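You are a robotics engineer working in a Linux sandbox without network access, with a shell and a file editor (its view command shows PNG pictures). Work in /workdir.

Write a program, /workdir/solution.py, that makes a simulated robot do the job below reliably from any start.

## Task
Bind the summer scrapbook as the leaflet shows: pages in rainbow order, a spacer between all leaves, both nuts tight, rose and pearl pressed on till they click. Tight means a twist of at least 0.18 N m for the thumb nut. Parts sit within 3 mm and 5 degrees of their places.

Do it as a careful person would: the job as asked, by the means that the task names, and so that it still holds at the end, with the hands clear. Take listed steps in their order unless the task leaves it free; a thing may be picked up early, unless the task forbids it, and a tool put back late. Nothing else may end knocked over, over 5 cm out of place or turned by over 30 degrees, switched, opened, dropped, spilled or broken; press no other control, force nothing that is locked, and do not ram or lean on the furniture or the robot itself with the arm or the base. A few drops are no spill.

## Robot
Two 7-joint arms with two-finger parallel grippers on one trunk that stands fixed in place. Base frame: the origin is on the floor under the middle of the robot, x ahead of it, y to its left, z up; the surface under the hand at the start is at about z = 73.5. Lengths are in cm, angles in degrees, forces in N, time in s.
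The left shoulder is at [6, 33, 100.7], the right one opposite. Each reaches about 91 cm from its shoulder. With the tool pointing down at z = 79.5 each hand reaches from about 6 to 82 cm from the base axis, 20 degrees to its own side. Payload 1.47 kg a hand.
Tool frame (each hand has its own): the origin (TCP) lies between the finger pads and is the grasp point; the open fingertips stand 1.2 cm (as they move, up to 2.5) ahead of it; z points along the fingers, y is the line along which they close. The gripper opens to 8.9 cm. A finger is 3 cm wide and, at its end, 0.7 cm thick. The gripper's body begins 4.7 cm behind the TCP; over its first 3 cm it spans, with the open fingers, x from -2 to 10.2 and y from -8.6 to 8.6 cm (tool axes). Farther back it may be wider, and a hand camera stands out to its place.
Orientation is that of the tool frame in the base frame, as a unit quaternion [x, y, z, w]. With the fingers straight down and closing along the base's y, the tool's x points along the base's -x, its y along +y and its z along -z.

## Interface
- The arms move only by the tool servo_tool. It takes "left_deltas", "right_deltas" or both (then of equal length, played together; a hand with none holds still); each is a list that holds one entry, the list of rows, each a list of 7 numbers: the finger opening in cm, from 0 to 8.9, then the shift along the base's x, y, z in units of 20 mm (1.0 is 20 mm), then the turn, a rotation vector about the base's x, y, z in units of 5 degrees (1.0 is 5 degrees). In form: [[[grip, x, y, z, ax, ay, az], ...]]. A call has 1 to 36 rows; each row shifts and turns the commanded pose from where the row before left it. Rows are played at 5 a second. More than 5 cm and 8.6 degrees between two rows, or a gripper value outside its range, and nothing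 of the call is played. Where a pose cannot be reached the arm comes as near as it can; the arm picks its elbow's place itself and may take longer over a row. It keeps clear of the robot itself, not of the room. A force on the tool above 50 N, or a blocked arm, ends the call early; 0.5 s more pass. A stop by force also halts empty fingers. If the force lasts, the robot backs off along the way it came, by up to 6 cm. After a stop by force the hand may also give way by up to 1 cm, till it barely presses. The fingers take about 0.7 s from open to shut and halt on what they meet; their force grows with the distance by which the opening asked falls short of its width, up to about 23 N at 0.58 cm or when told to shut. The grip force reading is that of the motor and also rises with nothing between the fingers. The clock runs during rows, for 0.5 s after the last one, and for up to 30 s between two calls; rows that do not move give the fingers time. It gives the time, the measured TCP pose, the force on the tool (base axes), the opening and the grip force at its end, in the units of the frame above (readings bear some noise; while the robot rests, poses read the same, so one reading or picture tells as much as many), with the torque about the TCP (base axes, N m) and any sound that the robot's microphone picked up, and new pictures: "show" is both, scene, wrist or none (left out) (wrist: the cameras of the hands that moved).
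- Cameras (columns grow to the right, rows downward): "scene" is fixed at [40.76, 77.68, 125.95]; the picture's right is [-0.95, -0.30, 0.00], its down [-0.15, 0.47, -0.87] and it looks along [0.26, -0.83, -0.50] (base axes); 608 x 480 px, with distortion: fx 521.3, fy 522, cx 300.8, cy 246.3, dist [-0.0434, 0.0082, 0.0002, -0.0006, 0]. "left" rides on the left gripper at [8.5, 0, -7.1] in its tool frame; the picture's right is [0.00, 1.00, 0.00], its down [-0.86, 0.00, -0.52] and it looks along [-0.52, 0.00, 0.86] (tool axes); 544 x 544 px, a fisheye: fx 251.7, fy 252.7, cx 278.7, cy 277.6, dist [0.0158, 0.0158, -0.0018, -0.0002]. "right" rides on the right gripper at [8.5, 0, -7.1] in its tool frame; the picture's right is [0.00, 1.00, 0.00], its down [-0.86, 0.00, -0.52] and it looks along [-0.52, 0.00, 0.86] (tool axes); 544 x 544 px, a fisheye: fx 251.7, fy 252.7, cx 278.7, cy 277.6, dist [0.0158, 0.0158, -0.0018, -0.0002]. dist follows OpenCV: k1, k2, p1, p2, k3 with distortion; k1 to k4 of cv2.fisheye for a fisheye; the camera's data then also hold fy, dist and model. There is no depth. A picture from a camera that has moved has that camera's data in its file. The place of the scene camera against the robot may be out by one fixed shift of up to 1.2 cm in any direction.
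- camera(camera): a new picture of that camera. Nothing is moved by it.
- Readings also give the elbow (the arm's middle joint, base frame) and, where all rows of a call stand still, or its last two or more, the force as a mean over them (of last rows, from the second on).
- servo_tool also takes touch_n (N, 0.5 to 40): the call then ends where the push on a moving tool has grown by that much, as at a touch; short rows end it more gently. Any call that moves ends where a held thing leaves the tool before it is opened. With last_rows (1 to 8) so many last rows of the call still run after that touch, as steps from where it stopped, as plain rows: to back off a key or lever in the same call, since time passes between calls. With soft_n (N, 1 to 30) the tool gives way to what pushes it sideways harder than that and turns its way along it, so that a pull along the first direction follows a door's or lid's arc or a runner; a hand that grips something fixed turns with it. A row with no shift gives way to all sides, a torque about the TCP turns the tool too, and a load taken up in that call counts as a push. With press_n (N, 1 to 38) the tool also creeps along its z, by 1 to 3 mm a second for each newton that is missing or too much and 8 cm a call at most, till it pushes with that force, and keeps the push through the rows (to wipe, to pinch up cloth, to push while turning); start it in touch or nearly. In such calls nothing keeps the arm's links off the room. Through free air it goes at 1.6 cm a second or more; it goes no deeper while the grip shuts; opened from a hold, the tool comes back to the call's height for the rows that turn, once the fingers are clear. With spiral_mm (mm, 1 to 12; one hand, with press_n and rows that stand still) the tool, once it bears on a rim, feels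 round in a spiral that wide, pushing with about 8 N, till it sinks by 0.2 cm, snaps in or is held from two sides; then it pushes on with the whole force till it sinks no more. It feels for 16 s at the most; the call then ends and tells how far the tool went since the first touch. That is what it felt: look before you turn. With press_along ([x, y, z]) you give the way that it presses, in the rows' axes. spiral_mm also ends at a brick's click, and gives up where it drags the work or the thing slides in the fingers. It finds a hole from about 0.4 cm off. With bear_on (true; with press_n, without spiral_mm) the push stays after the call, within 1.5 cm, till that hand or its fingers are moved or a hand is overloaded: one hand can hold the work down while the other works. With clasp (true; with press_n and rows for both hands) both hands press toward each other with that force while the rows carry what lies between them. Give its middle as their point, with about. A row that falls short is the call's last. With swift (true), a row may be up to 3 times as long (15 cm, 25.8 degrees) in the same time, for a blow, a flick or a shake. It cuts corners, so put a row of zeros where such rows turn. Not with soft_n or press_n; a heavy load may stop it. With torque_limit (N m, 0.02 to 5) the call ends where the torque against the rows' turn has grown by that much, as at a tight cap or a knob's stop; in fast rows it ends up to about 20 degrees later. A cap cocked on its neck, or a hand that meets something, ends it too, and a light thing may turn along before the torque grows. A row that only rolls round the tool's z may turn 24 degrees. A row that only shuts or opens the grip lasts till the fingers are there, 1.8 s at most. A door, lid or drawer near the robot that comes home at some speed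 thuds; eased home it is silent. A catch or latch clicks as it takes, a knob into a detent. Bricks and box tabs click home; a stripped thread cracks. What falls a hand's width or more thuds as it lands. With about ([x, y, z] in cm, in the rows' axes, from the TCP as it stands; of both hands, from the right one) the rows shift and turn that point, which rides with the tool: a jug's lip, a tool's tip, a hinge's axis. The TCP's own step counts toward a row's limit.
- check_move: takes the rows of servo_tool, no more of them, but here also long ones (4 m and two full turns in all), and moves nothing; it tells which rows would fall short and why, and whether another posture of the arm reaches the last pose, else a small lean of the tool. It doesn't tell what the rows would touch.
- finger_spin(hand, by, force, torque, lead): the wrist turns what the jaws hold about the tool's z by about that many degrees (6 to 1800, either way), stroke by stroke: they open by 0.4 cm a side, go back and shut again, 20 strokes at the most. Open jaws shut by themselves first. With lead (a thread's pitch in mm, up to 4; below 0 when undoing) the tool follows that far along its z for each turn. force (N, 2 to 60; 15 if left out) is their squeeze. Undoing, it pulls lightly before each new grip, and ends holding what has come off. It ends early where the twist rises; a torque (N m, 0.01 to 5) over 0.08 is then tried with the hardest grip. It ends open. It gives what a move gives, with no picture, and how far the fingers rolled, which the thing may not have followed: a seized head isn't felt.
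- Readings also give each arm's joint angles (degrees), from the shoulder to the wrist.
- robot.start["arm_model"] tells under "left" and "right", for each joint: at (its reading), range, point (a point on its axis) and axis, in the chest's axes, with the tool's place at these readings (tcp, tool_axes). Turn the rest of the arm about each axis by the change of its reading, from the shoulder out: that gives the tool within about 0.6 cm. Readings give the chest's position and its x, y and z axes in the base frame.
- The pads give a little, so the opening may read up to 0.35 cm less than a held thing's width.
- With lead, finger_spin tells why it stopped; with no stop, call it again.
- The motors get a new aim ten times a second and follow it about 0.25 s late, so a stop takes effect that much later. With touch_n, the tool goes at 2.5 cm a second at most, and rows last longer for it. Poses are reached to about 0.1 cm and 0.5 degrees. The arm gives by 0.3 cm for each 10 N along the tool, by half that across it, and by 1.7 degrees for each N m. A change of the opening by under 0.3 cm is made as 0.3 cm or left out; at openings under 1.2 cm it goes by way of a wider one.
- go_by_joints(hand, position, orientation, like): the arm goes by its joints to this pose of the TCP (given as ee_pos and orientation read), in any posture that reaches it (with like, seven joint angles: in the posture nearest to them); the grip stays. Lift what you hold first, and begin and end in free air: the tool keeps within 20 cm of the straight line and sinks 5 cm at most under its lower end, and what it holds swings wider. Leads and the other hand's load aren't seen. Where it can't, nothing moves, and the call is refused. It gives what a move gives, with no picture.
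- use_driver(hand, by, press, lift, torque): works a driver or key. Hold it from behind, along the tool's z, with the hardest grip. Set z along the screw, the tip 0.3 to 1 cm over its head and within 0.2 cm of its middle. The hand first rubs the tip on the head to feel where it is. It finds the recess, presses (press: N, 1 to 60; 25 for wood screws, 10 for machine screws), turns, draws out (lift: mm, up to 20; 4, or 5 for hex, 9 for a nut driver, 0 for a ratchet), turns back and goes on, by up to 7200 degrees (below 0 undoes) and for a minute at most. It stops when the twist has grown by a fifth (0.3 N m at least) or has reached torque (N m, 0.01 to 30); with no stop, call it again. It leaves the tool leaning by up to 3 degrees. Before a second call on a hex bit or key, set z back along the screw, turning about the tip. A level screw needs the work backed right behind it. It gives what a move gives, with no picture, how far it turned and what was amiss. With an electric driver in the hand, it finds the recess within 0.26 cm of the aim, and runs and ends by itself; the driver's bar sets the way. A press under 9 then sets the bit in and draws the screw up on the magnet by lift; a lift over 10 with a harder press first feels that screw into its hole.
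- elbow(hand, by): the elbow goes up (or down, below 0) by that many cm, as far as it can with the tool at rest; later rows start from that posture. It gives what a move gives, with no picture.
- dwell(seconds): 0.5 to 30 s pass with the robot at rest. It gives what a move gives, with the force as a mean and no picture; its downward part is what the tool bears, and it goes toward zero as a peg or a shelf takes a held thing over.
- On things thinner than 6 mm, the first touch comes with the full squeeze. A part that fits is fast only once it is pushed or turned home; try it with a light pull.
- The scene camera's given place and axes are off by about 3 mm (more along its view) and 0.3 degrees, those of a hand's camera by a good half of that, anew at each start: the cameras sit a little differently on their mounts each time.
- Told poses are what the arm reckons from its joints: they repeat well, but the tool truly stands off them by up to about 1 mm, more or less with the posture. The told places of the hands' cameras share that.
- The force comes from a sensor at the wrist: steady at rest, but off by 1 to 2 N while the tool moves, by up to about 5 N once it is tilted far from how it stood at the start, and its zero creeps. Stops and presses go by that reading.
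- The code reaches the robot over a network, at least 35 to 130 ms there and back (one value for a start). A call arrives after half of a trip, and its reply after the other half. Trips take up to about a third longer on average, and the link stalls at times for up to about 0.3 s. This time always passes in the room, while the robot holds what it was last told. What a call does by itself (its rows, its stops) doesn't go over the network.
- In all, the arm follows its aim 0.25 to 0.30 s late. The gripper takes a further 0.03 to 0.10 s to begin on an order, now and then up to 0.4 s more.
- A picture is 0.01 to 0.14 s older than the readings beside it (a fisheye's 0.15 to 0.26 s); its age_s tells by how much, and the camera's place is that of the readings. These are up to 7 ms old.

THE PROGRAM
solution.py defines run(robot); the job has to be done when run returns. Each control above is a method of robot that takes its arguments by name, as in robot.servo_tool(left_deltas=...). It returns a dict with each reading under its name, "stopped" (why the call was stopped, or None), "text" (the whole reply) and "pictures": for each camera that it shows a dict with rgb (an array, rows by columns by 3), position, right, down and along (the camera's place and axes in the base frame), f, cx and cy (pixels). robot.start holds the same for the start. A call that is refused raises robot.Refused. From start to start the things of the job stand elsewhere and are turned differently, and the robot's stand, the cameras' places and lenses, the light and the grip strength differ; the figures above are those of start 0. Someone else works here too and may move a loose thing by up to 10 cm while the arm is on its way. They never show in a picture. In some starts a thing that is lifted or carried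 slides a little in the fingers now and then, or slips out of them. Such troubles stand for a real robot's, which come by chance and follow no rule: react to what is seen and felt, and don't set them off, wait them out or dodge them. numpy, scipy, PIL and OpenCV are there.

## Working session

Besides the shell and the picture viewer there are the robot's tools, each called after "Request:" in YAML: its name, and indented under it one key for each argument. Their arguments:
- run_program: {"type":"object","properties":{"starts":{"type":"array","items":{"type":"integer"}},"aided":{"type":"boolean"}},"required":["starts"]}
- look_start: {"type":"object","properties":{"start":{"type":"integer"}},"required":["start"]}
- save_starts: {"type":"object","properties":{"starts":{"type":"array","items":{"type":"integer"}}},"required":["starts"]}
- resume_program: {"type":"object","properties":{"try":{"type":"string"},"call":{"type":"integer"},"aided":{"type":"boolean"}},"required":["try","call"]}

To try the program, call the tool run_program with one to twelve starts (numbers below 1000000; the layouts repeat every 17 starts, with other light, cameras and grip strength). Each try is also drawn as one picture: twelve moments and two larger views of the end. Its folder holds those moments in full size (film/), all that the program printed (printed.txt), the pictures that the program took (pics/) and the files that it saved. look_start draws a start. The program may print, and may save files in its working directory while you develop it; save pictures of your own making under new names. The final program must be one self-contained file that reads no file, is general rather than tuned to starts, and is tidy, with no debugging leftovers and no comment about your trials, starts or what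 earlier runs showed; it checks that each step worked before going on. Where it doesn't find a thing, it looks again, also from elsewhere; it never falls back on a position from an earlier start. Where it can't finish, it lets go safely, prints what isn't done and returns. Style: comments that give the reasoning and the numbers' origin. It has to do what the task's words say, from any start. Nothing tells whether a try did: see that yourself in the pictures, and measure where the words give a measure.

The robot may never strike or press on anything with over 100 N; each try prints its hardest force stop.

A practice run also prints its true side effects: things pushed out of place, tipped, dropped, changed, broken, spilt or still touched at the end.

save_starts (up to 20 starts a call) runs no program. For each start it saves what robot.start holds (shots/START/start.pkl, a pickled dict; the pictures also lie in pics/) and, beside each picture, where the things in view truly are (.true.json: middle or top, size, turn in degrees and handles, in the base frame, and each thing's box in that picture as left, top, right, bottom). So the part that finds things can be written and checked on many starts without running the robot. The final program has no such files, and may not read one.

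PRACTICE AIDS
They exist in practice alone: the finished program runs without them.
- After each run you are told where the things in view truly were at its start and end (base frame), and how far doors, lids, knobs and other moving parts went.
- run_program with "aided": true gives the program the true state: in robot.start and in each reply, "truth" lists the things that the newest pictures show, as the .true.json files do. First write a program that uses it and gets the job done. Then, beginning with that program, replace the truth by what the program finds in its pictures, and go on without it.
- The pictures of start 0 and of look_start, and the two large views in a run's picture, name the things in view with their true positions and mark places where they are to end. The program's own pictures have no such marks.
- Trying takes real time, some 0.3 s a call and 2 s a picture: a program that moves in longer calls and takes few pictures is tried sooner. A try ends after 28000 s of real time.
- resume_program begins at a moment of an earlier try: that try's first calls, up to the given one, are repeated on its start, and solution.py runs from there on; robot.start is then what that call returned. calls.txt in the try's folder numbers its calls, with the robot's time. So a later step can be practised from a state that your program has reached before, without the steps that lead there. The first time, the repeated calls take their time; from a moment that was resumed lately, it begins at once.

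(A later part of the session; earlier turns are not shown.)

```bash
cd /workdir/dev && ls && wc -l src/* && cat build.sh && cat src/10_geometry* src/15_gripper* src/20_parts*
```

```text
base.py
build.sh
ed.py
h1.py
hooks.py
lg.sh
mkst.py
mounts.pkl
nl.sh
rng.py
rp.py
src
src_bak1
src_bak2
st.py
st23.py
stats.py
stx.py
t1.py
t10.py
t11.py
t12.py
t2.py
t3.py
t4.py
t5.py
t6.py
t7.py
t8.py
t9.py
tc.py
tl.py
vw.py
x1.py
x2.py
x3.py
x4.py
x5.py
x6.py
x7.py
x8.py
x9.py
  114 src/10_geometry.py
   37 src/15_gripper.py
  235 src/20_parts.py
  319 src/30_vision.py
  123 src/40_arm.py
  157 src/50_bench.py
  202 src/60_hold.py
  112 src/70_bind.py
   98 src/75_fasten.py
   18 src/85_run.py
 1415 total
#!/bin/bash
# build.sh [pure | extra files...]
cd /workdir
if [ "$1" = pure ]; then cat dev/src/*.py > solution.py; else cat dev/src/*.py dev/hooks.py "$@" > solution.py; fi
python -m py_compile solution.py && rm -rf __pycache__ && wc -l solution.py
import contextlib
import copy
import itertools

import cv2
import numpy as np
from scipy.spatial.transform import Rotation

# ---------------------------------------------------------------------------
# Geometry. Poses are 4 x 4 matrices; lengths are in cm, angles in degrees.
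# ---------------------------------------------------------------------------

UP = np.array([0.0, 0.0, 1.0])


def norm(v):
    return float(np.linalg.norm(v))


def unit(v):
    v = np.asarray(v, float)
    return v / (np.linalg.norm(v, axis=-1, keepdims=True) + 1e-12)


def turn(vector):
    """The rotation matrix of a rotation vector."""
    return Rotation.from_rotvec(np.asarray(vector, float), degrees=True).as_matrix()


def turn_vector(matrix):
    return Rotation.from_matrix(matrix).as_rotvec(degrees=True)


def turn_between(a, b):
    """The shortest rotation vector that takes direction a to direction b."""
    axis = np.cross(a, b)
    return unit(axis) * np.degrees(np.arctan2(norm(axis), np.dot(a, b)))


def pose(position=(0, 0, 0), axes=np.eye(3)):
    result = np.eye(4)
    result[:3, :3], result[:3, 3] = axes, position
    return result


def inverse(frame):
    return pose(-frame[:3, :3].T @ frame[:3, 3], frame[:3, :3].T)


def apply(frame, points):
    return np.asarray(points, float) @ frame[:3, :3].T + frame[:3, 3]


def shifted(frame, shift):
    return pose(frame[:3, 3] + shift, frame[:3, :3])


def at_height(frame, z):
    return shifted(frame, UP * (z - frame[2, 3]))


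def nudged(frame, step):
    """The frame shifted by step[:3] and turned about its own origin by step[3:6]."""
    return pose(frame[:3, 3] + step[:3], turn(step[3:6]) @ frame[:3, :3])


def spun(frame, angle):
    """The frame turned about its own z."""
    return frame @ pose(axes=turn(angle * UP))


def difference(a, b):
    """The step that nudges frame a to frame b."""
    return np.append(b[:3, 3] - a[:3, 3], turn_vector(b[:3, :3] @ a[:3, :3].T))


def tilt_of(frame):
    return float(np.degrees(np.arccos(np.clip(frame[2, 2], -1, 1))))


def levelled(frame):
    return pose(frame[:3, 3], turn(turn_between(frame[:3, 2], UP)) @ frame[:3, :3])


def yaw_of(frame):
    return float(np.degrees(np.arctan2(frame[1, 0], frame[0, 0])))


def wrapped(angle):
    return (angle + 180) % 360 - 180


def apart(a, b):
    """The distance between two frames as seen from above."""
    return norm(a[:2, 3] - b[:2, 3])


def circle(count):
    angle = np.arange(count) * 2 * np.pi / count
    return np.stack([np.cos(angle), np.sin(angle), 0 * angle], 1)


def box_points(xs, ys, zs, step):
    """A grid of points that fills a box, its corners included."""
    spans = [np.linspace(a, b, int(np.ceil(abs(b - a) / step)) + 1) for a, b in (xs, ys, zs)]
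    return np.stack(np.meshgrid(*spans), -1).reshape(-1, 3)


def within(points, box):
    """Which points lie inside a box, given by its x, y and z ranges."""
    low, high = np.transpose(box)
    return ((points > low) & (points < high)).all(-1)


# ---------------------------------------------------------------------------
# The gripper. Its heading is the compass direction of the tool's x, the camera's side.
# ---------------------------------------------------------------------------

WIDEST = 8.9
FINGER_HALF_WIDTH = 1.5
# Boxes (x, y, z ranges in the tool's frame) round the wrist and round the camera on its stalk.
WRIST_BOXES = [((-2, 2.1), (-8.6, 8.6), (-14, -4.7)), ((2, 10.5), (-3, 3), (-14, -4.7))]


def finger_reach(gap):
    """How far the fingertips stand ahead of the TCP: they swing on 5.5 cm links."""
    return np.sqrt(5.5 ** 2 - ((gap - 1.75) / 2) ** 2) - 3.0


def gripper_boxes(gap):
    """Boxes round the palm and round each finger's tip, shank and links."""
    tip, half = finger_reach(gap), gap / 2
    boxes = [((-2, 2.1), (-9, 9), (-5.2, -4.6))]
    for side in (-1, 1):
        boxes += [((-1.6, 1.6), sorted((side * (half - 0.1), side * (half + 1.0))), (tip - 2, tip + 0.1)),
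                  ((-1.6, 1.6), sorted((side * (half - 0.1), side * (half + 1.7))), (tip - 4, tip - 1.4)),
                  ((-1.9, 1.9), sorted((side * (half - 0.1), side * (half + 4.5))), (-5, tip - 3.8))]
    return boxes


def facing(heading, lean=0.0):
    """Tool axes with the fingers down, their tips leaning toward the heading."""
    return turn(UP * heading) @ turn([0, -lean, 0]) @ np.diag([1.0, -1.0, -1.0])


def attitude(tool):
    """The tool's lean (a level rotation vector, x and y) and its heading."""
    lean = turn_between(-UP, tool[:3, 2])
    return np.array([lean[0], lean[1], yaw_of(turn(-lean) @ tool[:3, :3])])


# ---------------------------------------------------------------------------
# The kit. Sizes were measured on the parts with the hand cameras.
# ---------------------------------------------------------------------------

POST_SPAN = 6.0      # between the two posts, and between the holes of every flat part
HOLE_RADIUS = 0.32
POST_RADIUS = 0.26
POST_HEIGHT = 7.05   # over the back cover's face
THREAD_LENGTH = 1.2  # the thinner end of a post; the shaft under it makes a ledge
TABLE_Z = 73.5       # as given; heights are measured from here on
MAT_Z = TABLE_Z + 0.9
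MAT_EDGE = 13.0      # from the book's middle line to the mat's far edge
TIP_CLEARANCE = 0.08  # of the fingertips over whatever lies under the faces that they hold

# Colours as (ln R/G, ln B/G) against the grey mat, which cancels light and colour cast; then how
# much each varies in strength (with gloss and shade) and in hue.
PAINTS = {
    "red": (0.78, -0.05, 0.25, 0.085), "orange": (0.43, -0.51, 0.20, 0.075),
    "yellow": (0.12, -0.57, 0.20, 0.075), "green": (-0.35, -0.48, 0.20, 0.075),
    "blue": (-0.24, 0.30, 0.14, 0.06), "violet": (0.20, 0.31, 0.14, 0.06),
    "teal": (-0.23, -0.05, 0.095, 0.05), "tan": (0.25, -0.31, 0.075, 0.06),
    "brass": (0.21, -0.77, 0.22, 0.10), "rose": (0.52, 0.115, 0.15, 0.08),
    "pearl": (0.07, -0.155, 0.055, 0.04), "white": (0.05, -0.06, 0.055, 0.04),
}


def likeness(tint, paint):
    """How well tints (two colour ratios and the brightness against the mat) suit a paint, 0 to 1."""
    *target, strength, hue = PAINTS[paint]
    # Shade washes a colour out, to half its strength at half the mat's brightness.
    along, miss = unit(target), tint[..., :2] / np.clip(1.07 + 0.7 * tint[..., 2:], 0.5, 1) - target
    like = np.exp(-0.5 * ((miss @ along / strength) ** 2 + (miss @ [-along[1], along[0]] / hue) ** 2))
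    if paint in ("white", "pearl"):
        like = like * np.clip((tint[..., 2] - 0.1) / 0.25, 0, 1)
    return like


def rectangle_edges(xs, ys, z, spare):
    """Points and outward normals along a rectangle, leaving out `spare` at the corners."""
    points, normals = [], []
    for end, sign in ((0, -1), (1, 1)):
        along_y = box_points((xs[end],) * 2, (ys[0] + spare, ys[1] - spare), (z, z), 0.25)
        along_x = box_points((xs[0] + spare, xs[1] - spare), (ys[end],) * 2, (z, z), 0.25)
        points += [along_y, along_x]
        normals += [np.tile([sign, 0.0, 0.0], (len(along_y), 1)), np.tile([0.0, sign, 0.0], (len(along_x), 1))]
    return np.vstack(points), np.vstack(normals)


class Flat:
    """A strip or a leaf. Its origin lies on its upper face midway between the holes, x runs
    through the holes and y points to the spine. A leaf bears a raised block (photo or title)."""

    spreads = (1, 1, 1, 3, 3, 5)

    def __init__(self, name, paint, width, ys, thickness, block=None, corner=0.25):
        self.name, self.paint, self.thickness, self.block = name, paint, thickness, block
        self.xs, self.ys = (-width / 2, width / 2), ys
        self.zs = (-thickness, block[2] if block else 0.0)
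        self.middle = np.array([0.0, np.mean(ys), 0.0])
        self.radius = norm([width / 2, (ys[1] - ys[0]) / 2])
        self.yaws = np.arange(0, 360 if block else 180, 5)
        rim = circle(20)
        self.rims = [(*rectangle_edges(self.xs, ys, 0, corner), thickness, paint)]
        self.halo = self.rims[0][0] + 0.6 * self.rims[0][1]
        self.rims += [(rim * HOLE_RADIUS + [x, 0, 0], -rim, 0.0, paint) for x in (-POST_SPAN / 2, POST_SPAN / 2)]
        if block:
            self.rims.append((*rectangle_edges(*block, 0.25), block[2], "white"))
        face = box_points((0.3 - width / 2, width / 2 - 0.3), (ys[0] + 0.3, ys[1] - 0.3), (0, 0), 0.5)
        bare = np.hypot(abs(face[:, 0]) - POST_SPAN / 2, face[:, 1]) > 0.6
        if block:
            bare &= ((abs(face[:, 0] - np.mean(block[0])) > np.ptp(block[0]) / 2 + 0.5)
                     | (abs(face[:, 1] - np.mean(block[1])) > np.ptp(block[1]) / 2 + 0.5))
        self.face = face[bare]
        # Where it can be held: (lowest place of the fingertips, heading of the tool, width).
        # A leaf is wider than the jaws open, so it is held by its block.
        if block:
            spot = (np.mean(block[0]), np.mean(block[1]), TIP_CLEARANCE)
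            self.holds = [(spot, heading, np.ptp(block[heading % 180 == 0])) for heading in (0, 90, 180, 270)]
        else:
            # The rounded fingertips ride over a strip unless they reach to its underside.
            self.holds = [((0, 0, -0.62), heading, np.ptp(ys)) for heading in (0, 180)]

    def on_posts(self):
        """The same part without its holes, which the posts hide."""
        part = copy.copy(self)
        part.rims = self.rims[:1] + self.rims[3:]
        return part

    def postures(self, frame):
        """The poses that a rough one may stand for: end for end, face down, or a strip on its side."""
        centre = pose(self.middle)
        others = ([0, 0, 180], [0, 180, 0], [180, 0, 0]) if self.block else ([60, 0, 0], [-60, 0, 0])
        return [frame] + [frame @ centre @ pose(axes=turn(other)) @ inverse(centre) for other in others]

    def outlines(self, eye):
        """The edges as seen from `eye`: points, tangents, outward normals, visible wall, paint."""
        elevation = unit(eye - self.middle)[2]
        # Holes show only from well off the part's plane, and the block only from above.
        for points, normals, wall, paint in self.rims[:1 if abs(elevation) < 0.25 else 3 if elevation < 0 else 4]:
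            facing = np.sum((eye - points) * normals, 1) > 0
            yield points - self.thickness * UP * (elevation < 0), np.cross(UP, normals), normals, wall * facing, paint


def silhouette(points, eye, step):
    """The outline of a convex cloud as seen from `eye`: points, tangents and outward normals."""
    ahead = unit(points.mean(0) - eye)
    across = unit(np.cross(ahead, [0.83, 0.55, 0.09]))
    rays = points - eye
    flat = np.stack([rays @ across, rays @ np.cross(ahead, across)], 1) / (rays @ ahead)[:, None]
    order = cv2.convexHull((flat * 1000).astype(np.float32), returnPoints=False)[:, 0]
    order = np.append(order, order[0])
    lengths = np.linalg.norm(np.diff(flat[order], axis=0), axis=1) * norm(points.mean(0) - eye)
    run = np.append(0, np.cumsum(lengths))
    stops = np.arange(0, run[-1], step)

    def along(s):
        return np.stack([np.interp(s % run[-1], run, points[order, i]) for i in range(3)], 1)

    outline = along(stops)
    tangents = unit(along(stops + step / 2) - along(stops - step / 2))
    normals = unit(np.cross(tangents, outline - eye))
    normals *= np.sign(np.sum(normals * (outline - points.mean(0)), 1))[:, None]
    return outline, tangents, normals


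class Round:
    """A nut or an ornament, given by rings (radius, height). Its origin is the middle of its foot."""

    block = None
    yaws = (0,)
    spreads = (1, 1, 0.5, 0.1, 0.1, 0.01)

    def __init__(self, name, paint, rings):
        self.name, self.paint = name, paint
        self.radius = max(r for r, _ in rings)
        self.xs = self.ys = (-self.radius, self.radius)
        self.zs = (0.0, rings[-1][1])
        self.middle = UP * self.zs[1] / 2
        self.cloud = np.vstack([circle(48) * r + UP * z for r, z in rings])
        self.face = np.vstack([circle(12) * self.radius * k for k in (0.4, 0.7)]) + UP * 0.75 * self.zs[1]
        self.halo = circle(24) * (self.radius + 0.6) + self.middle
        self.holds = [((0, 0, 0.25), heading, 2 * self.radius) for heading in range(0, 360, 15)]

    def on_posts(self):
        return self

    def postures(self, frame):
        """Upright, leaning, on its side and upside down, which its colour alone does not tell apart."""
        tips = [[0, 0, 0], *(45 * circle(6)), *(90 * circle(10)), *(135 * circle(4)), [180, 0, 0]]
        return [pose(apply(frame, self.middle), turn(tip)) @ pose(-self.middle) for tip in tips]

    def outlines(self, eye):
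        points, tangents, normals = silhouette(self.cloud, eye, 0.12)
        yield points, tangents, normals, np.zeros(len(points)), self.paint


class Disc(Round):
    """A brass cylinder, perhaps with a bore and a collar (radius, height) under it. Its side mirrors
    the surroundings, so where an end shows well, only the circles of that end count."""

    def __init__(self, name, radius, height, bore=0.0, collar=(0.0, 0.0)):
        super().__init__(name, "brass", ((radius, collar[1]), (radius, height)))
        self.collar = collar[0]
        self.top = [(radius, height, 1), (bore, height, -1)]
        self.bottom = [(radius, collar[1], 1), (self.collar, 0, 1), (bore, 0, -1)]

    def outlines(self, eye):
        rim, elevation = circle(40), unit(eye - self.middle)[2]
        if abs(elevation) > 0.4:
            for radius, z, outward in self.top if elevation > 0 else self.bottom:
                if radius:
                    yield rim * radius + UP * z, np.cross(UP, rim), outward * rim, np.zeros(len(rim)), self.paint
            return
        yield from super().outlines(eye)
        if self.collar and abs(elevation) < 0.25:
            near = rim[rim @ unit(eye) > 0.3]
            yield near * self.collar, np.cross(UP, near), 0 * near - UP, np.zeros(len(near)), self.paint


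class Posts:
    """What shows of the two posts over a stack that is `covered` high, in the back cover's frame."""

    def __init__(self, covered):
        self.covered, self.xs = covered, (-POST_SPAN / 2, POST_SPAN / 2)
        self.middle = UP * (covered + POST_HEIGHT) / 2
        rings = ((POST_RADIUS, covered - 1), (POST_RADIUS, POST_HEIGHT - 0.08), (POST_RADIUS - 0.07, POST_HEIGHT))
        self.cloud = np.vstack([circle(32) * r + UP * z for r, z in rings])

    def outlines(self, eye):
        for x in self.xs:
            points, tangents, normals = silhouette(self.cloud + [x, 0, 0], eye, 0.05)
            shows = points[:, 2] > self.covered + 0.2
            yield points[shows], tangents[shows], normals[shows], np.zeros(shows.sum()), "brass"


PHOTO = ((-2.6, 2.6), (-10.4, -3.4), 0.6)
BACK = Flat("back cover", "teal", 10.4, (-12.2, 1.2), 0.3, PHOTO).on_posts()
FRONT = Flat("front cover", "teal", 10.4, (-12.2, 1.2), 0.3, ((0.4, 4.0), (-10.3, -4.0), 0.6))
PAGES = [Flat(paint + " page", paint, 9.8, (-11.5, 0.9), 0.2, PHOTO)
         for paint in ("red", "orange", "yellow", "green", "blue", "violet")]
SPACER = Flat("spacer", "tan", 9.2, (-0.8, 0.8), 0.6, corner=0.15)
BAR = Flat("binding bar", "brass", 9.2, (-0.8, 0.8), 0.4, corner=0.5)
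NUT = Disc("thumb nut", 1.26, 1.4, bore=0.29, collar=(0.66, 0.3))
ROSE = Round("rose", "rose", ((1.16, 0), (1.16, 0.7), (1.26, 1.15), (0.7, 1.55)))
PEARL = Round("pearl", "pearl", ((1.17, 0), (1.17, 0.9), (1.0, 1.25), (0.6, 1.48), (0.05, 1.58)))
PEG = Disc("peg", 0.2, 1.0)


class Seat:
    """Where a part belongs, in the back cover's frame, and how it may be turned there. The part
    meets the ends of its posts or its peg `entry` over that place and is safely on them at `safe`.
    The landmark, at its own place, is what shows best where they stand."""

    def __init__(self, shape, place, turns, entry, safe, landmark, landmark_place):
        self.shape, self.place, self.turns, self.entry, self.safe = shape, pose(place), turns, entry, safe
        self.landmark, self.landmark_place = landmark, pose(landmark_place)


def leaflet_order():
    """The seats in the order of the leaflet's pictures, from the back cover up."""
    height, any_turn = 0.0, range(0, 360, 15)
    for shape in [part for leaf in PAGES + [FRONT] for part in (SPACER, leaf)] + [BAR]:
        entry = POST_HEIGHT - height
        yield Seat(shape, (0, 0, height + shape.thickness), (0,) if shape.block else (0, 180),
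                   entry, max(entry - THREAD_LENGTH - 0.4, 0.2), Posts(height), (0, 0, 0))
        height += shape.thickness
    # A nut takes the thread with 0.35 cm of the post inside it.
    for x in (POST_SPAN / 2, -POST_SPAN / 2):
        yield Seat(NUT, (x, 0, POST_HEIGHT - 0.35), any_turn, 0.45, 0.05, BAR.on_posts(), (0, 0, height))
    # The rose goes on the front cover's peg next to the spine, the pearl on the outer one.
    for shape, y in ((ROSE, -5.07), (PEARL, -9.42)):
        place = (-2.8, y, height - BAR.thickness)
        yield Seat(shape, place, any_turn, PEG.zs[1] + 0.3, 0.6, PEG, place)
```

```bash
cd /workdir/dev && cat src/30_vision*
```

```text
# ---------------------------------------------------------------------------
# Seeing: a template search finds a part, a fit of its edges gives its pose.
# ---------------------------------------------------------------------------

def tint_of(rgb):
    level = np.log(rgb + 4.0)
    return np.stack([level[..., 0] - level[..., 1], level[..., 2] - level[..., 1], level.mean(-1)], -1)


def sample(image, pixels):
    """The image at pixel positions given as an array of shape (rows, columns, 2)."""
    pixels = pixels.astype(np.float32)
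    return cv2.remap(image, pixels[..., 0], pixels[..., 1], cv2.INTER_LINEAR)


class View:
    """A picture of a hand camera. `mount` corrects the camera's told place."""

    def __init__(self, picture, tool, gap, mount, grey=None):
        self.lens = picture
        axes = np.array([picture["right"], picture["down"], picture["along"]], float).T
        self.told = pose(picture["position"], Rotation.from_matrix(axes).as_matrix())
        self.camera, self.tool = self.told @ mount, tool
        self.rgb = cv2.GaussianBlur(np.asarray(picture["rgb"], np.float32), (0, 0), 0.6)
        self.clear = self._clear_pixels(gap)
        self.grey = self._mat_tint(grey)

    def _clear_pixels(self, gap):
        """1 where the picture shows neither the lens's rim nor the gripper."""
        clear = np.zeros(self.rgb.shape[:2], np.uint8)
        cv2.circle(clear, (int(self.lens["cx"]), int(self.lens["cy"])), int(1.1 * self.lens["f"]), 1, -1)
        for box in gripper_boxes(gap):
            pixels = self.project(apply(self.tool, box_points(*box, 2.0)))
            cv2.fillConvexPoly(clear, cv2.convexHull(pixels.astype(np.int32)), 0)
        return clear.astype(np.float32)

    def _mat_tint(self, grey):
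        """The mat's tint. A camera keeps its colour cast from picture to picture, but not its exposure."""
        x, y, _ = self.tool[:3, 3]
        pixels = self.project(box_points((x - 16, x + 16), (y - 16, y + 16), (MAT_Z, MAT_Z), 0.25))[:, None]
        tints = tint_of(sample(self.rgb, pixels))[self.shows(pixels)]
        if grey is None:
            # The mat has the commonest tint under the hand among those that a cast can explain.
            steps = np.linspace(-0.2, 0.2, 41)
            counts = np.histogram2d(tints[:, 0], tints[:, 1], [steps, steps])[0]
            grey = steps[list(np.unravel_index(cv2.GaussianBlur(counts, (0, 0), 2).argmax(), counts.shape))] + 0.005
        near = np.linalg.norm(tints[:, :2] - grey, axis=1) < 0.04
        # With no mat in sight, the wood stands in for it; it is about a third lighter.
        return np.append(grey, np.median(tints[near, 2]) if near.mean() > 0.05 else np.median(tints[:, 2]) - 0.3)

    def from_tool(self):
        """The same picture with the tool's frame as the world, to measure a held thing."""
        view = copy.copy(self)
        view.camera, view.tool = inverse(self.tool) @ self.camera, np.eye(4)
        return view

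    def project(self, points, camera=None):
        x, y, z = np.moveaxis(apply(inverse(self.camera if camera is None else camera), points), -1, 0)
        off_axis = np.hypot(x, y) + 1e-9
        angle = np.minimum(np.arctan2(off_axis, z), 1.7)
        k, square = self.lens["dist"], angle ** 2
        scale = angle * (1 + square * (k[0] + square * (k[1] + square * (k[2] + square * k[3])))) / off_axis
        return np.stack([self.lens["cx"] + self.lens["f"] * x * scale,
                         self.lens["cy"] + self.lens["fy"] * y * scale], -1)

    def tints(self, pixels):
        return tint_of(sample(self.rgb, pixels)) - self.grey

    def shows(self, pixels):
        return sample(self.clear, pixels) > 0.99


class Edges:
    """Where a shape's edges lie in a view, each sought up to `reach` cm from where `frame` puts it."""

    STEP = 0.5  # pixels between the samples across an edge

    def __init__(self, view, shape, frame, reach):
        eye = apply(inverse(frame), view.camera[:3, 3])
        span = max(2.5, reach * view.lens["f"] / norm(eye - shape.middle))
        # A block's white border has a second edge 3 mm inside, so it serves only for the fine fit.
        found = [self._seek(view, frame, span, *outline) for outline in shape.outlines(eye)
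                 if len(outline[0]) and (reach < 0.13 or outline[-1] != "white")]
        self.view, self.rim = view, np.repeat(np.arange(len(found)), [len(f[0]) for f in found])
        self.points, self.pixels, self.normals, self.weights, self.seen = (np.concatenate(f) for f in zip(*found))

    def _seek(self, view, frame, span, points, tangents, outward, wall, paint):
        pixels = view.project(apply(frame, points))
        along = unit(view.project(apply(frame, points + 0.02 * tangents)) - pixels)
        normals = np.stack([along[:, 1], -along[:, 0]], 1)
        normals *= np.sign(np.sum(normals * (view.project(apply(frame, points + 0.02 * outward)) - pixels), 1))[:, None]
        count = int(span / self.STEP) + 4
        offsets = np.arange(-count, count + 1) * self.STEP
        lines = pixels[:, None] + offsets[None, :, None] * normals[:, None]
        colour = sum(sample(view.rgb, lines + k * along[:, None]) for k in (-1, 0, 1)) / 3
        # The pages are patterned in their own colour at two thirds of its strength.
        tints = tint_of(colour) - view.grey
        like = np.maximum(likeness(tints, paint), likeness(1.5 * tints, paint))
        slope = np.linalg.norm(colour[:, 4:] - colour[:, :-4], axis=2) / np.exp(view.grey[2])
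        before, here, after = slope[:, 1:-3], slope[:, 2:-2], slope[:, 3:-1]
        inside, outside = like[:, :-8], like[:, 8:]
        offsets = offsets[4:-4]
        # The true edge is a peak of the slope with the part's paint on its inner side only.
        merit = (np.sqrt(here) * (0.15 + inside) * np.clip(0.5 + inside - outside, 0.3, 1)
                 * np.exp(-0.7 * (offsets / span) ** 2) * ((here >= before) & (here > after) & (here > 0.06)))
        rows, best = np.arange(len(points)), merit.argmax(1)
        a, b, c = before[rows, best], here[rows, best], after[rows, best]
        place = offsets[best] + self.STEP * np.clip(0.5 * (a - c) / np.minimum(a - 2 * b + c, -1e-9), -1, 1)
        # A wall that shows beside an edge blurs into it, so such an edge counts for less.
        blur = abs(np.sum((view.project(apply(frame, points - wall[:, None] * UP)) - pixels) * normals, 1))
        seen = view.shows(lines[:, [count - 4, count + 4]]).all(1)
        pixels = pixels + place[:, None] * normals
        usable = seen & (merit[rows, best] > 0) & view.shows(pixels[:, None])[:, 0]
        return points, pixels, normals, usable * np.minimum(1, b / 0.2) / (1 + np.minimum(blur, 2.5)), seen

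    def misses(self, frame, camera=None):
        """By how many pixels each found edge lies outside the shape's."""
        return np.sum((self.pixels - self.view.project(apply(frame, self.points), camera)) * self.normals, 1)


def solve(misses, weights, start, spreads, width):
    """Robust Gauss-Newton. Misses far over `width` pixels are outliers; `spreads` is how far
    each unknown is expected to lie from zero."""
    x = np.array(start, float)
    for _ in range(3):
        miss = misses(x)
        slopes = np.stack([(misses(x + step) - miss) / 1e-3 for step in 1e-3 * np.eye(len(x))], 1)
        trust = weights ** 2 / (1 + (miss / width) ** 2) ** 2
        x -= np.linalg.solve(slopes.T @ (slopes * trust[:, None]) + np.diag(spreads ** -2.0),
                             slopes.T @ (trust * miss) + x / spreads ** 2)
    return x


class Sighting:
    """A shape's pose fitted to its edges in some views, starting from `frame`. `spreads` says how
    far it may shift (x, y, z) and turn (about x, y, z); `reach` how far off the guess may be."""

    def __init__(self, shape, frame, views, spreads, reach=0.6):
        centre = pose(shape.middle)

        def moved(x):
            return nudged(frame @ centre, x) @ inverse(centre)

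        # The seventh unknown is how many pixels blur and glare have grown the shape all round.
        x, spreads = np.zeros(7), np.append(spreads, 0.15)
        for share, width in ((1, 8), (0.7, 4), (0.4, 2), (0.2, 1.2), (0.1, 1)):
            edges = [Edges(view, shape, moved(x), share * reach) for view in views]
            weights = np.concatenate([e.weights for e in edges])

            def misses(x):
                return np.concatenate([e.misses(moved(x)) for e in edges]) - x[6]

            x = solve(misses, weights, x, spreads, width)
        seen, rim = np.concatenate([e.seen for e in edges]), np.concatenate([e.rim for e in edges])
        fits = (weights > 0) & (abs(misses(x)) < 1.3)
        self.shape, self.frame, self.views = shape, moved(x), views
        self.in_view = seen.mean()
        self.support = fits.sum() / max(seen.sum(), 1)
        self.weakest = min((fits[seen & (rim == i)].mean() for i in set(rim) if seen[rim == i].mean() > 0.5), default=0)

    @property
    def middle(self):
        return apply(self.frame, self.shape.middle)


def paint_share(paint, points, view):
    """How many of the points show that paint, 0 to 1."""
    pixels = view.project(points)[:, None]
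    shown = view.shows(pixels)
    return float(likeness(view.tints(pixels), paint)[shown].mean()) if shown.any() else 0.0


def recognise(shape, guess, view):
    """The sighting of a part that lies about at `guess`, or None if it is not there."""
    sighting = Sighting(shape, guess, [view], shape.spreads)
    inside, outside = (paint_share(shape.paint, apply(sighting.frame, p), view) for p in (shape.face, shape.halo))
    sighting.merit = sighting.support * (inside - outside)
    if sighting.in_view > 0.5 and sighting.support > 0.6 and sighting.weakest > 0.4 and sighting.merit > 0.22:
        return sighting
    return None


def is_mat(tints):
    return (np.linalg.norm(tints[..., :2], axis=-1) < 0.07) & (tints[..., 2] < 0.28)


class TopView:
    """A view laid flat on the level plane at height z; rows run along x, columns along y."""

    def __init__(self, view, centre, half, z, cell=0.2):
        self.cell, self.z, self.corner = cell, z, np.asarray(centre[:2]) - half
        steps = np.arange(int(2 * half / cell) + 1) * cell
        x, y = np.meshgrid(self.corner[0] + steps, self.corner[1] + steps, indexing="ij")
        self.points = np.stack([x, y, np.full_like(x, z)], -1)
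        pixels = view.project(self.points)
        self.rgb, self.shown = sample(view.rgb, pixels), view.shows(pixels)
        self.tints = tint_of(self.rgb) - view.grey
        self.rgb = self.rgb / np.float32(np.exp(view.grey[2]))

    def edge_field(self):
        """Each edge's direction as a doubled angle, so that light to dark equals dark to light."""
        gx, gy = (cv2.Sobel(self.rgb, cv2.CV_32F, *order) / 8 for order in ((0, 1), (1, 0)))
        field = np.stack([(gx * gx - gy * gy).sum(2), (2 * gx * gy).sum(2)], -1)
        field /= (gx * gx + gy * gy).sum(2)[..., None] + 0.1 ** 2
        inner = cv2.erode(self.shown.astype(np.uint8), np.ones((3, 3), np.uint8))
        return cv2.GaussianBlur(field * inner[..., None], (0, 0), 0.8)


def likely_poses(shape, view, centre, half, z, count):
    """Level poses, with the middle at height z near `centre`, whose paint and outline suit the view."""
    top = TopView(view, centre, half + shape.radius + 0.4, z)
    like = (likeness(top.tints, shape.paint) * top.shown).astype(np.float32)
    if (like > 0.4).sum() < len(shape.face):
        return []
    layers = [like, *np.moveaxis(top.edge_field(), -1, 0).copy()]
    rims = list(shape.outlines(shape.middle + 100 * UP))
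    rim, outward = (np.vstack([r[i] for r in rims]) for i in (0, 2))
    size = int(shape.radius / top.cell) + 4

    def stamp(points, values, axes):
        cells = np.rint((points - shape.middle) @ axes.T / top.cell).astype(int) + size
        kernel = np.zeros((2 * size + 1,) * 2, np.float32)
        np.add.at(kernel, (cells[:, 0], cells[:, 1]), values / len(points))
        return kernel

    scores = []
    for yaw in shape.yaws:
        axes = turn(UP * yaw)
        nx, ny, _ = (outward @ axes.T).T
        kernels = (stamp(shape.face, 1.0, axes) - stamp(shape.halo, 0.6, axes),
                   stamp(rim, nx * nx - ny * ny, axes), stamp(rim, 2 * nx * ny, axes))
        paint, *lines = (cv2.filter2D(layer, -1, kernel, borderType=cv2.BORDER_CONSTANT)
                         for layer, kernel in zip(layers, kernels))
        scores.append(np.maximum(paint, 0) * (0.15 + np.maximum(sum(lines), 0)))
    score, which = np.max(scores, 0), np.argmax(scores, 0)
    score[(abs(top.points[..., :2] - centre[:2]) > half).any(-1)] = 0
    poses = []
    while len(poses) < count and score.max() > 0.05:
        cell = np.unravel_index(score.argmax(), score.shape)
        frame = pose(top.points[cell], turn(UP * shape.yaws[which[cell]])) @ pose(-shape.middle)
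        poses.append(frame)
        x, y, _ = np.moveaxis(apply(inverse(frame), top.points), -1, 0)
        score[(abs(x) < shape.xs[1] + 0.4) & (y > shape.ys[0] - 0.4) & (y < shape.ys[1] + 0.4)] = 0
    return poses


def rough_poses(shape, views, cells):
    """Poses in any attitude, somewhere in the cells, that the part's paint suggests in all the views."""
    maps = [cv2.GaussianBlur(likeness(tint_of(view.rgb) - view.grey, shape.paint).astype(np.float32), (0, 0), 1.5)
            for view in views]

    def paint(points):
        pixels = [view.project(points) for view in views]
        shown = [view.shows(p) for view, p in zip(views, pixels)]
        return sum(sample(m, p) * s for m, p, s in zip(maps, pixels, shown)) / np.maximum(sum(shown), 2)

    def contrast(places, turns):
        inside, outside = (paint(places[:, None] + (p[::len(p) // 60 + 1] - shape.middle) @ turns.transpose(0, 2, 1))
                           for p in (shape.face, shape.halo))
        return inside.mean(1) - 0.6 * outside.mean(1)

    weights, dice = paint(cells[None])[0].astype(float) ** 4, np.random.default_rng(0)
    for _ in range(5):
        if weights.max() < 0.2 ** 4:
            return
        # Random poses are laid through the painted places, and the best of them climb to a better fit.
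        turns = Rotation.random(6000, dice).as_matrix()
        turns[turns[:, 2, 2] < 0] *= [1, -1, -1]
        anchors = dice.choice(shape.face - shape.middle, len(turns))
        places = dice.choice(cells, len(turns), p=weights / weights.sum()) - (turns @ anchors[..., None])[..., 0]
        scores = contrast(places, turns)
        for keep, stride in [(600, 1.0)] * 10 + [(200, 0.6)] * 20 + [(60, 0.25)] * 30:
            best = np.argsort(-scores)[:keep]
            places, turns, scores = places[best], turns[best], scores[best]
            new_places = places + dice.normal(0, 0.5 * stride, places.shape)
            new_turns = turn(dice.normal(0, 12 * stride, places.shape)) @ turns
            new_scores = contrast(new_places, new_turns)
            better = new_scores > scores
            places[better], turns[better], scores[better] = new_places[better], new_turns[better], new_scores[better]
        frame = pose(places[scores.argmax()], turns[scores.argmax()]) @ pose(-shape.middle)
        if scores.max() > 0.1:
            yield frame
        # The next round leaves this part's place out.
        box = np.array([shape.xs, shape.ys, shape.zs]) + [-1.0, 1.0]
        weights[within(apply(inverse(frame), cells), box)] = 0


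def identify(shape, rough, views):
    """The sighting that a rough pose leads to, or None if it was a look-alike."""
    free = (1, 1, 1, 15, 15, 15)
    sightings = [Sighting(shape, guess, views, free, 0.8) for guess in shape.postures(rough)]
    best = max(sightings, key=lambda s: s.support + 0.03 * s.frame[2, 2])
    best = Sighting(shape, best.frame, views, free, 0.4)
    return best if best.support > 0.65 and best.weakest > 0.35 else None


def camera_mount(sightings, views):
    """The correction of a camera's told place under which all views agree on where the parts lie."""
    x = np.zeros(7 + 6 * len(sightings))
    # The mount is said to be off by about 2 mm and 0.2 degrees.
    spreads = np.array([0.2] * 6 + [0.15] + [2, 2, 2, 5, 5, 5] * len(sightings))

    def frames(x):
        return [nudged(s.frame, step) for s, step in zip(sightings, x[7:].reshape(-1, 6))]

    for reach, width in ((0.6, 8), (0.4, 4), (0.25, 2), (0.1, 1), (0.1, 1)):
        for view in views:
            view.camera = view.told @ nudged(np.eye(4), x)
        edges = [[Edges(view, s.shape, frame, reach) for view in views] for s, frame in zip(sightings, frames(x))]

        def misses(x):
            mount = nudged(np.eye(4), x)
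            return np.concatenate([e.misses(frame, e.view.told @ mount)
                                   for row, frame in zip(edges, frames(x)) for e in row]) - x[6]

        x = solve(misses, np.concatenate([e.weights for row in edges for e in row]), x, spreads, width)
    return nudged(np.eye(4), x)
```

```bash
cd /workdir/dev && cat src/40_arm* src/50_bench*
```

```text
# ---------------------------------------------------------------------------
# Moving one arm.
# ---------------------------------------------------------------------------

GIVE = 0.015  # of the arm across the tool, in cm for each newton, as given


class Setback(Exception):
    """A step went wrong in a way that another attempt may put right."""


def path(start, end, step):
    """Poses from start to end, at most `step` cm and 8 degrees apart. The heading never passes
    through 180 degrees, where the wrist's last joint has its stop."""
    first, change = attitude(start), attitude(end) - attitude(start)
    shift = end[:3, 3] - start[:3, 3]
    count = int(np.ceil(max(norm(shift) / step, (norm(change[:2]) + abs(change[2])) / 8, 1) - 1e-6))
    poses = []
    for share in np.arange(1, count + 1) / count:
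        x, y, heading = first + share * change
        poses.append(pose(start[:3, 3] + share * shift, turn([x, y, 0]) @ facing(heading)))
    return poses


class Arm:
    """Rows add to the pose last commanded, so the arm keeps that pose as its `aim`."""

    def __init__(self, robot, side):
        self.robot, self.side, self.reply = robot, side, robot.start
        self.sign = 1 if side == "left" else -1
        self.shoulder = np.add(robot.start["chest position"], robot.start["arm_model"][side]["point"][0])
        self.home = pose([40, 52 * self.sign, TABLE_Z + 26], facing(0))
        self.aim, self.opening = self.tool, min(self.gap, WIDEST)
        self.mount, self.grey, self.parked, self.clicks = np.eye(4), None, False, 0

    @property
    def tool(self):
        return pose(self.reading("ee_pos"), Rotation.from_quat(self.reading("orientation")).as_matrix())

    @property
    def gap(self):
        return self.reading("finger_gap")

    @property
    def force(self):
        return np.array(self.reading("wrist_force"))

    def reading(self, name):
        return self.reply[f"{self.side}_{name}"]

    def bearing(self, point):
        return float(np.degrees(np.arctan2(point[1] - self.shoulder[1], point[0] - self.shoulder[0])))

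    def spare_reach(self, tool):
        """How much farther the arm could stretch. From the arm's model: the wrist lies 24.7 cm
        behind the TCP and 7.6 cm beside the tool's axis, at most 64.9 cm from the shoulder."""
        stretch = tool[:3, 3] - 24.7 * tool[:3, 2] - self.shoulder
        along = stretch @ tool[:3, 2]
        return 64.9 - np.hypot(along, norm(stretch - along * tool[:3, 2]) - 7.6)

    def wrist_turn(self, tool):
        """How far the wrist's last joint is from the middle of its range."""
        return abs(yaw_of(tool) - self.bearing(tool[:3, 3]))

    def command(self, control, **arguments):
        try:
            self.reply = getattr(self.robot, control)(**arguments)
        except self.robot.Refused as refusal:
            raise Setback(f"the {self.side} arm refused a move: {refusal}") from refusal
        self.clicks += any(sound in str(self.reply.get("heard")) for sound in ("snap", "click"))

    def park(self):
        """Out of the other arm's way, and in the posture that has every joint near mid-range."""
        self.command("go_by_joints", hand=self.side, position=self.home[:3, 3].tolist(), like=[0, 0, 0, 120, 0, 60, 0],
                     orientation=Rotation.from_matrix(self.home[:3, :3]).as_quat().tolist())
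        self.aim, self.parked = self.tool, True

    def follow(self, poses, **options):
        """Plays one row for each pose. Gives the reason if the tool did not get to the last."""
        self.parked = False
        for first in range(0, len(poses), 36):
            rows, aim = [], self.aim
            for target in poses[first:first + 36]:
                # The robot rounds each row to 0.01 cm and degrees; left to it, that would add up.
                step = np.round(difference(aim, target), 2)
                rows.append([float(self.opening), *(step / [2, 2, 2, 5, 5, 5]).tolist()])
                aim = nudged(aim, step)
            self.command("servo_tool", **{self.side + "_deltas": [rows]}, **options)
            short = norm(difference(aim, self.tool) / [1, 1, 1, 8, 8, 8]) > 0.5
            self.aim = self.tool if self.reply["stopped"] or short or "press_n" in options else aim
            if self.reply["stopped"] or short:
                return self.reply["stopped"] or "it fell short"
        return None

    def way(self, targets, step):
        return [p for start, end in zip([self.aim, *targets], targets) for p in path(start, end, step)]

    def move(self, *targets, step=3.0):
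        """Through free air. The two still rows let the arm settle before a picture is taken."""
        stopped = self.follow(self.way(targets, step) + [targets[-1]] * 2)
        if stopped:
            raise Setback(f"the {self.side} hand did not arrive: {stopped}")
        # Part of the miss is chance and part is a lasting offset, which this takes out by degrees.
        self.aim = nudged(self.aim, 0.5 * difference(self.aim, self.tool))

    def feel(self, target, step=0.1):
        """Toward the target until the tool touches something; 3 N lies just over the sensor's noise."""
        stopped = self.follow(self.way([target], step), touch_n=3)
        if stopped and "left the tool" in stopped:
            raise Setback(f"the part slipped out of the {self.side} hand")
        return bool(stopped)

    def grip(self, opening):
        self.opening = float(np.clip(opening, 0, WIDEST))
        self.follow([self.aim] * 2)

    def look(self):
        picture = self.robot.camera(camera=self.side)["pictures"][self.side]
        view = View(picture, self.tool, self.gap, self.mount, self.grey)
        self.grey = view.grey[:2]
        return view


# ---------------------------------------------------------------------------
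# The bench: where things lie, and how to get a hand over them.
# ---------------------------------------------------------------------------

# Fingertips travel at this height: 2.5 cm over the posts, the tallest thing on the mat.
TRAVEL_Z = MAT_Z + BACK.thickness + POST_HEIGHT + 2.5
CAMERA_PLACE = (8.5, 0, -7.1)  # in the tool's frame, as given


def raised(tool):
    """The same pose at travelling height."""
    return at_height(tool, TRAVEL_Z + 2.5)


def above(tool):
    """The same pose, no lower than at travelling height."""
    return max(tool, raised(tool), key=lambda frame: frame[2, 3])


class Bench:
    """Both arms, and what they know of the parts and of the book."""

    def __init__(self, robot):
        self.arms = [Arm(robot, "left"), Arm(robot, "right")]
        self.overview, self.leads, self.last_held = [], {}, {}
        self.hold = None
        self.book, self.filled = None, []  # the back cover's frame; the seats that have their parts

    @property
    def height(self):
        """Of the stack on the back cover."""
        return sum(seat.shape.thickness for seat in self.filled if isinstance(seat.shape, Flat))

    @property
    def clicks(self):
        return sum(arm.clicks for arm in self.arms)

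    def go_over(self, arm, tool, step=4.5):
        """Up, then across. Only one arm at a time is over the mat."""
        for other in self.arms:
            if other is not arm:
                self.send_home(other)
        lifts = [raised(arm.aim)] if arm.aim[2, 3] < raised(arm.aim)[2, 3] - 0.3 else []
        arm.move(*lifts, tool, step=step)

    def send_home(self, arm):
        if not arm.parked:
            arm.move(above(arm.aim), arm.home, step=4.5)
            arm.park()

    def nearest_arm(self, point):
        return min(self.arms, key=lambda arm: norm(arm.shoulder - point))

    def arm_for(self, point):
        """The arm that is over the mat already, or else the nearer one."""
        return next((arm for arm in self.arms if not arm.parked), self.nearest_arm(point))

    def survey(self, shift=(0, 0)):
        """Pictures from 30 cm up, in a row along the mat, which has the book near its middle."""
        middle = 0.0 if self.book is None else apply(self.book, BACK.middle)[1]
        self.overview, self.leads = [], {}
        for y in middle + shift[1] + np.array([13, 38, -13, -38]):
            station = np.array([62 + shift[0], y, TABLE_Z + 24])
            arm = self.nearest_arm(station)
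            arm.opening = WIDEST
            self.go_over(arm, self.within_reach(arm, pose(station, facing(0))))
            self.overview.append(arm.look())

    @staticmethod
    def within_reach(arm, tool):
        while arm.spare_reach(tool) < 1:
            tool = shifted(tool, 0.5 * unit((arm.shoulder - tool[:3, 3]) * [1, 1, 0]))
        return tool

    def in_book(self, sighting):
        """Whether this is one of the parts that are bound already."""
        if self.book is None or sighting.shape is BACK:
            return False
        x, y, z = apply(inverse(self.book), sighting.frame[:3, 3])
        if sighting.shape is NUT:
            return np.hypot(abs(x) - POST_SPAN / 2, y) < 1.5
        return np.hypot(x, y) < 0.6 and z < self.height + 0.15

    def spot(self, shape, view, centre, half, levels=(1.0,)):
        """The loose parts of a kind in a view, tried at these heights over the mat."""
        found = []
        for level in levels:
            for guess in likely_poses(shape, view, centre, half, MAT_Z + level, 2 if shape.block else 6):
                sighting = recognise(shape, guess, view)
                if sighting and not self.in_book(sighting):
                    found.append(sighting)
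        return found

    def lead(self, shape):
        """Where the overview shows such a part; it looks anew, also from elsewhere, if nowhere."""
        for shift in (None, (0, 0), (-8, -12), (4, 12)):
            if shift:
                self.survey(shift)
            if shape not in self.leads:
                self.leads[shape] = self.read_overview(shape, (1.0, 0.0, 2.5, 4.0, 5.5) if shift else (1.0,))
            if self.leads[shape]:
                return self.leads[shape][0]
        raise Setback(f"no {shape.name} is to be seen")

    def read_overview(self, shape, levels):
        found = [s for view in self.overview for s in self.spot(shape, view, view.camera[:3, 3] - [3, 0, 0], 23, levels)]
        leads = []
        # Look-alikes, such as the rails under the pages, reach less than half of a real part's merit.
        for sighting in sorted(found, key=lambda s: -s.merit):
            if all(apart(sighting.frame, s.frame) > 1.5 and sighting.merit > 0.55 * s.merit for s in leads):
                leads.append(sighting)
        if shape in (SPACER, NUT):
            # One that got lost on the way is fetched before the others, as it may lie on the book.
            start = self.last_held.get(shape, self.arms[0].home[:3, 3])
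            leads.sort(key=lambda s: norm(s.middle - start))
        return leads

    def look_down(self, arm, point):
        """A picture from straight over a point, as nearly as the arm's reach allows."""
        axes = facing(np.clip(arm.bearing(point), -30, 30))
        arm.opening = WIDEST
        self.go_over(arm, self.within_reach(arm, raised(pose(point - axes @ CAMERA_PLACE, axes))))
        return arm.look()

    def inspect(self, arm, lead):
        """A close look at a part. If somebody has moved it, it lies within 10 cm."""
        for _ in range(3):
            view = self.look_down(arm, lead.middle)
            sighting = recognise(lead.shape, lead.frame, view)
            if sighting and not self.in_book(sighting):
                return sighting, view
            nearby = self.spot(lead.shape, view, lead.middle, 12, (1.0, 0.0))
            if not nearby:
                break
            lead = min(nearby, key=lambda s: norm(s.middle - lead.middle))
        raise Setback(f"the {lead.shape.name} is not where it was seen")

    def calibrate(self, arm):
        """Finds how the camera really sits, by viewing the nearest pages with the hand turned and leaned."""
        pages = [self.lead(page) for page in PAGES]
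        anchor = min(pages, key=lambda s: norm(s.middle - arm.shoulder * [1, 0.6, 1])).middle
        views = []
        for heading, lean in ((-100, 0), (0, 0), (0, 30), (100, 25), (100, 0)):
            self.go_over(arm, shifted(raised(pose(anchor, facing(heading, lean))), 2 * UP))
            views.append(arm.look())
        arm.mount = camera_mount([s for s in pages if norm(s.middle - anchor) < 18], views)

    def get_ready(self):
        for arm in self.arms:
            arm.park()
        self.survey()
        for arm in self.arms[::-1]:
            self.calibrate(arm)
        back = self.lead(BACK)
        self.book = levelled(self.inspect(self.nearest_arm(back.middle), back)[0].frame)
```

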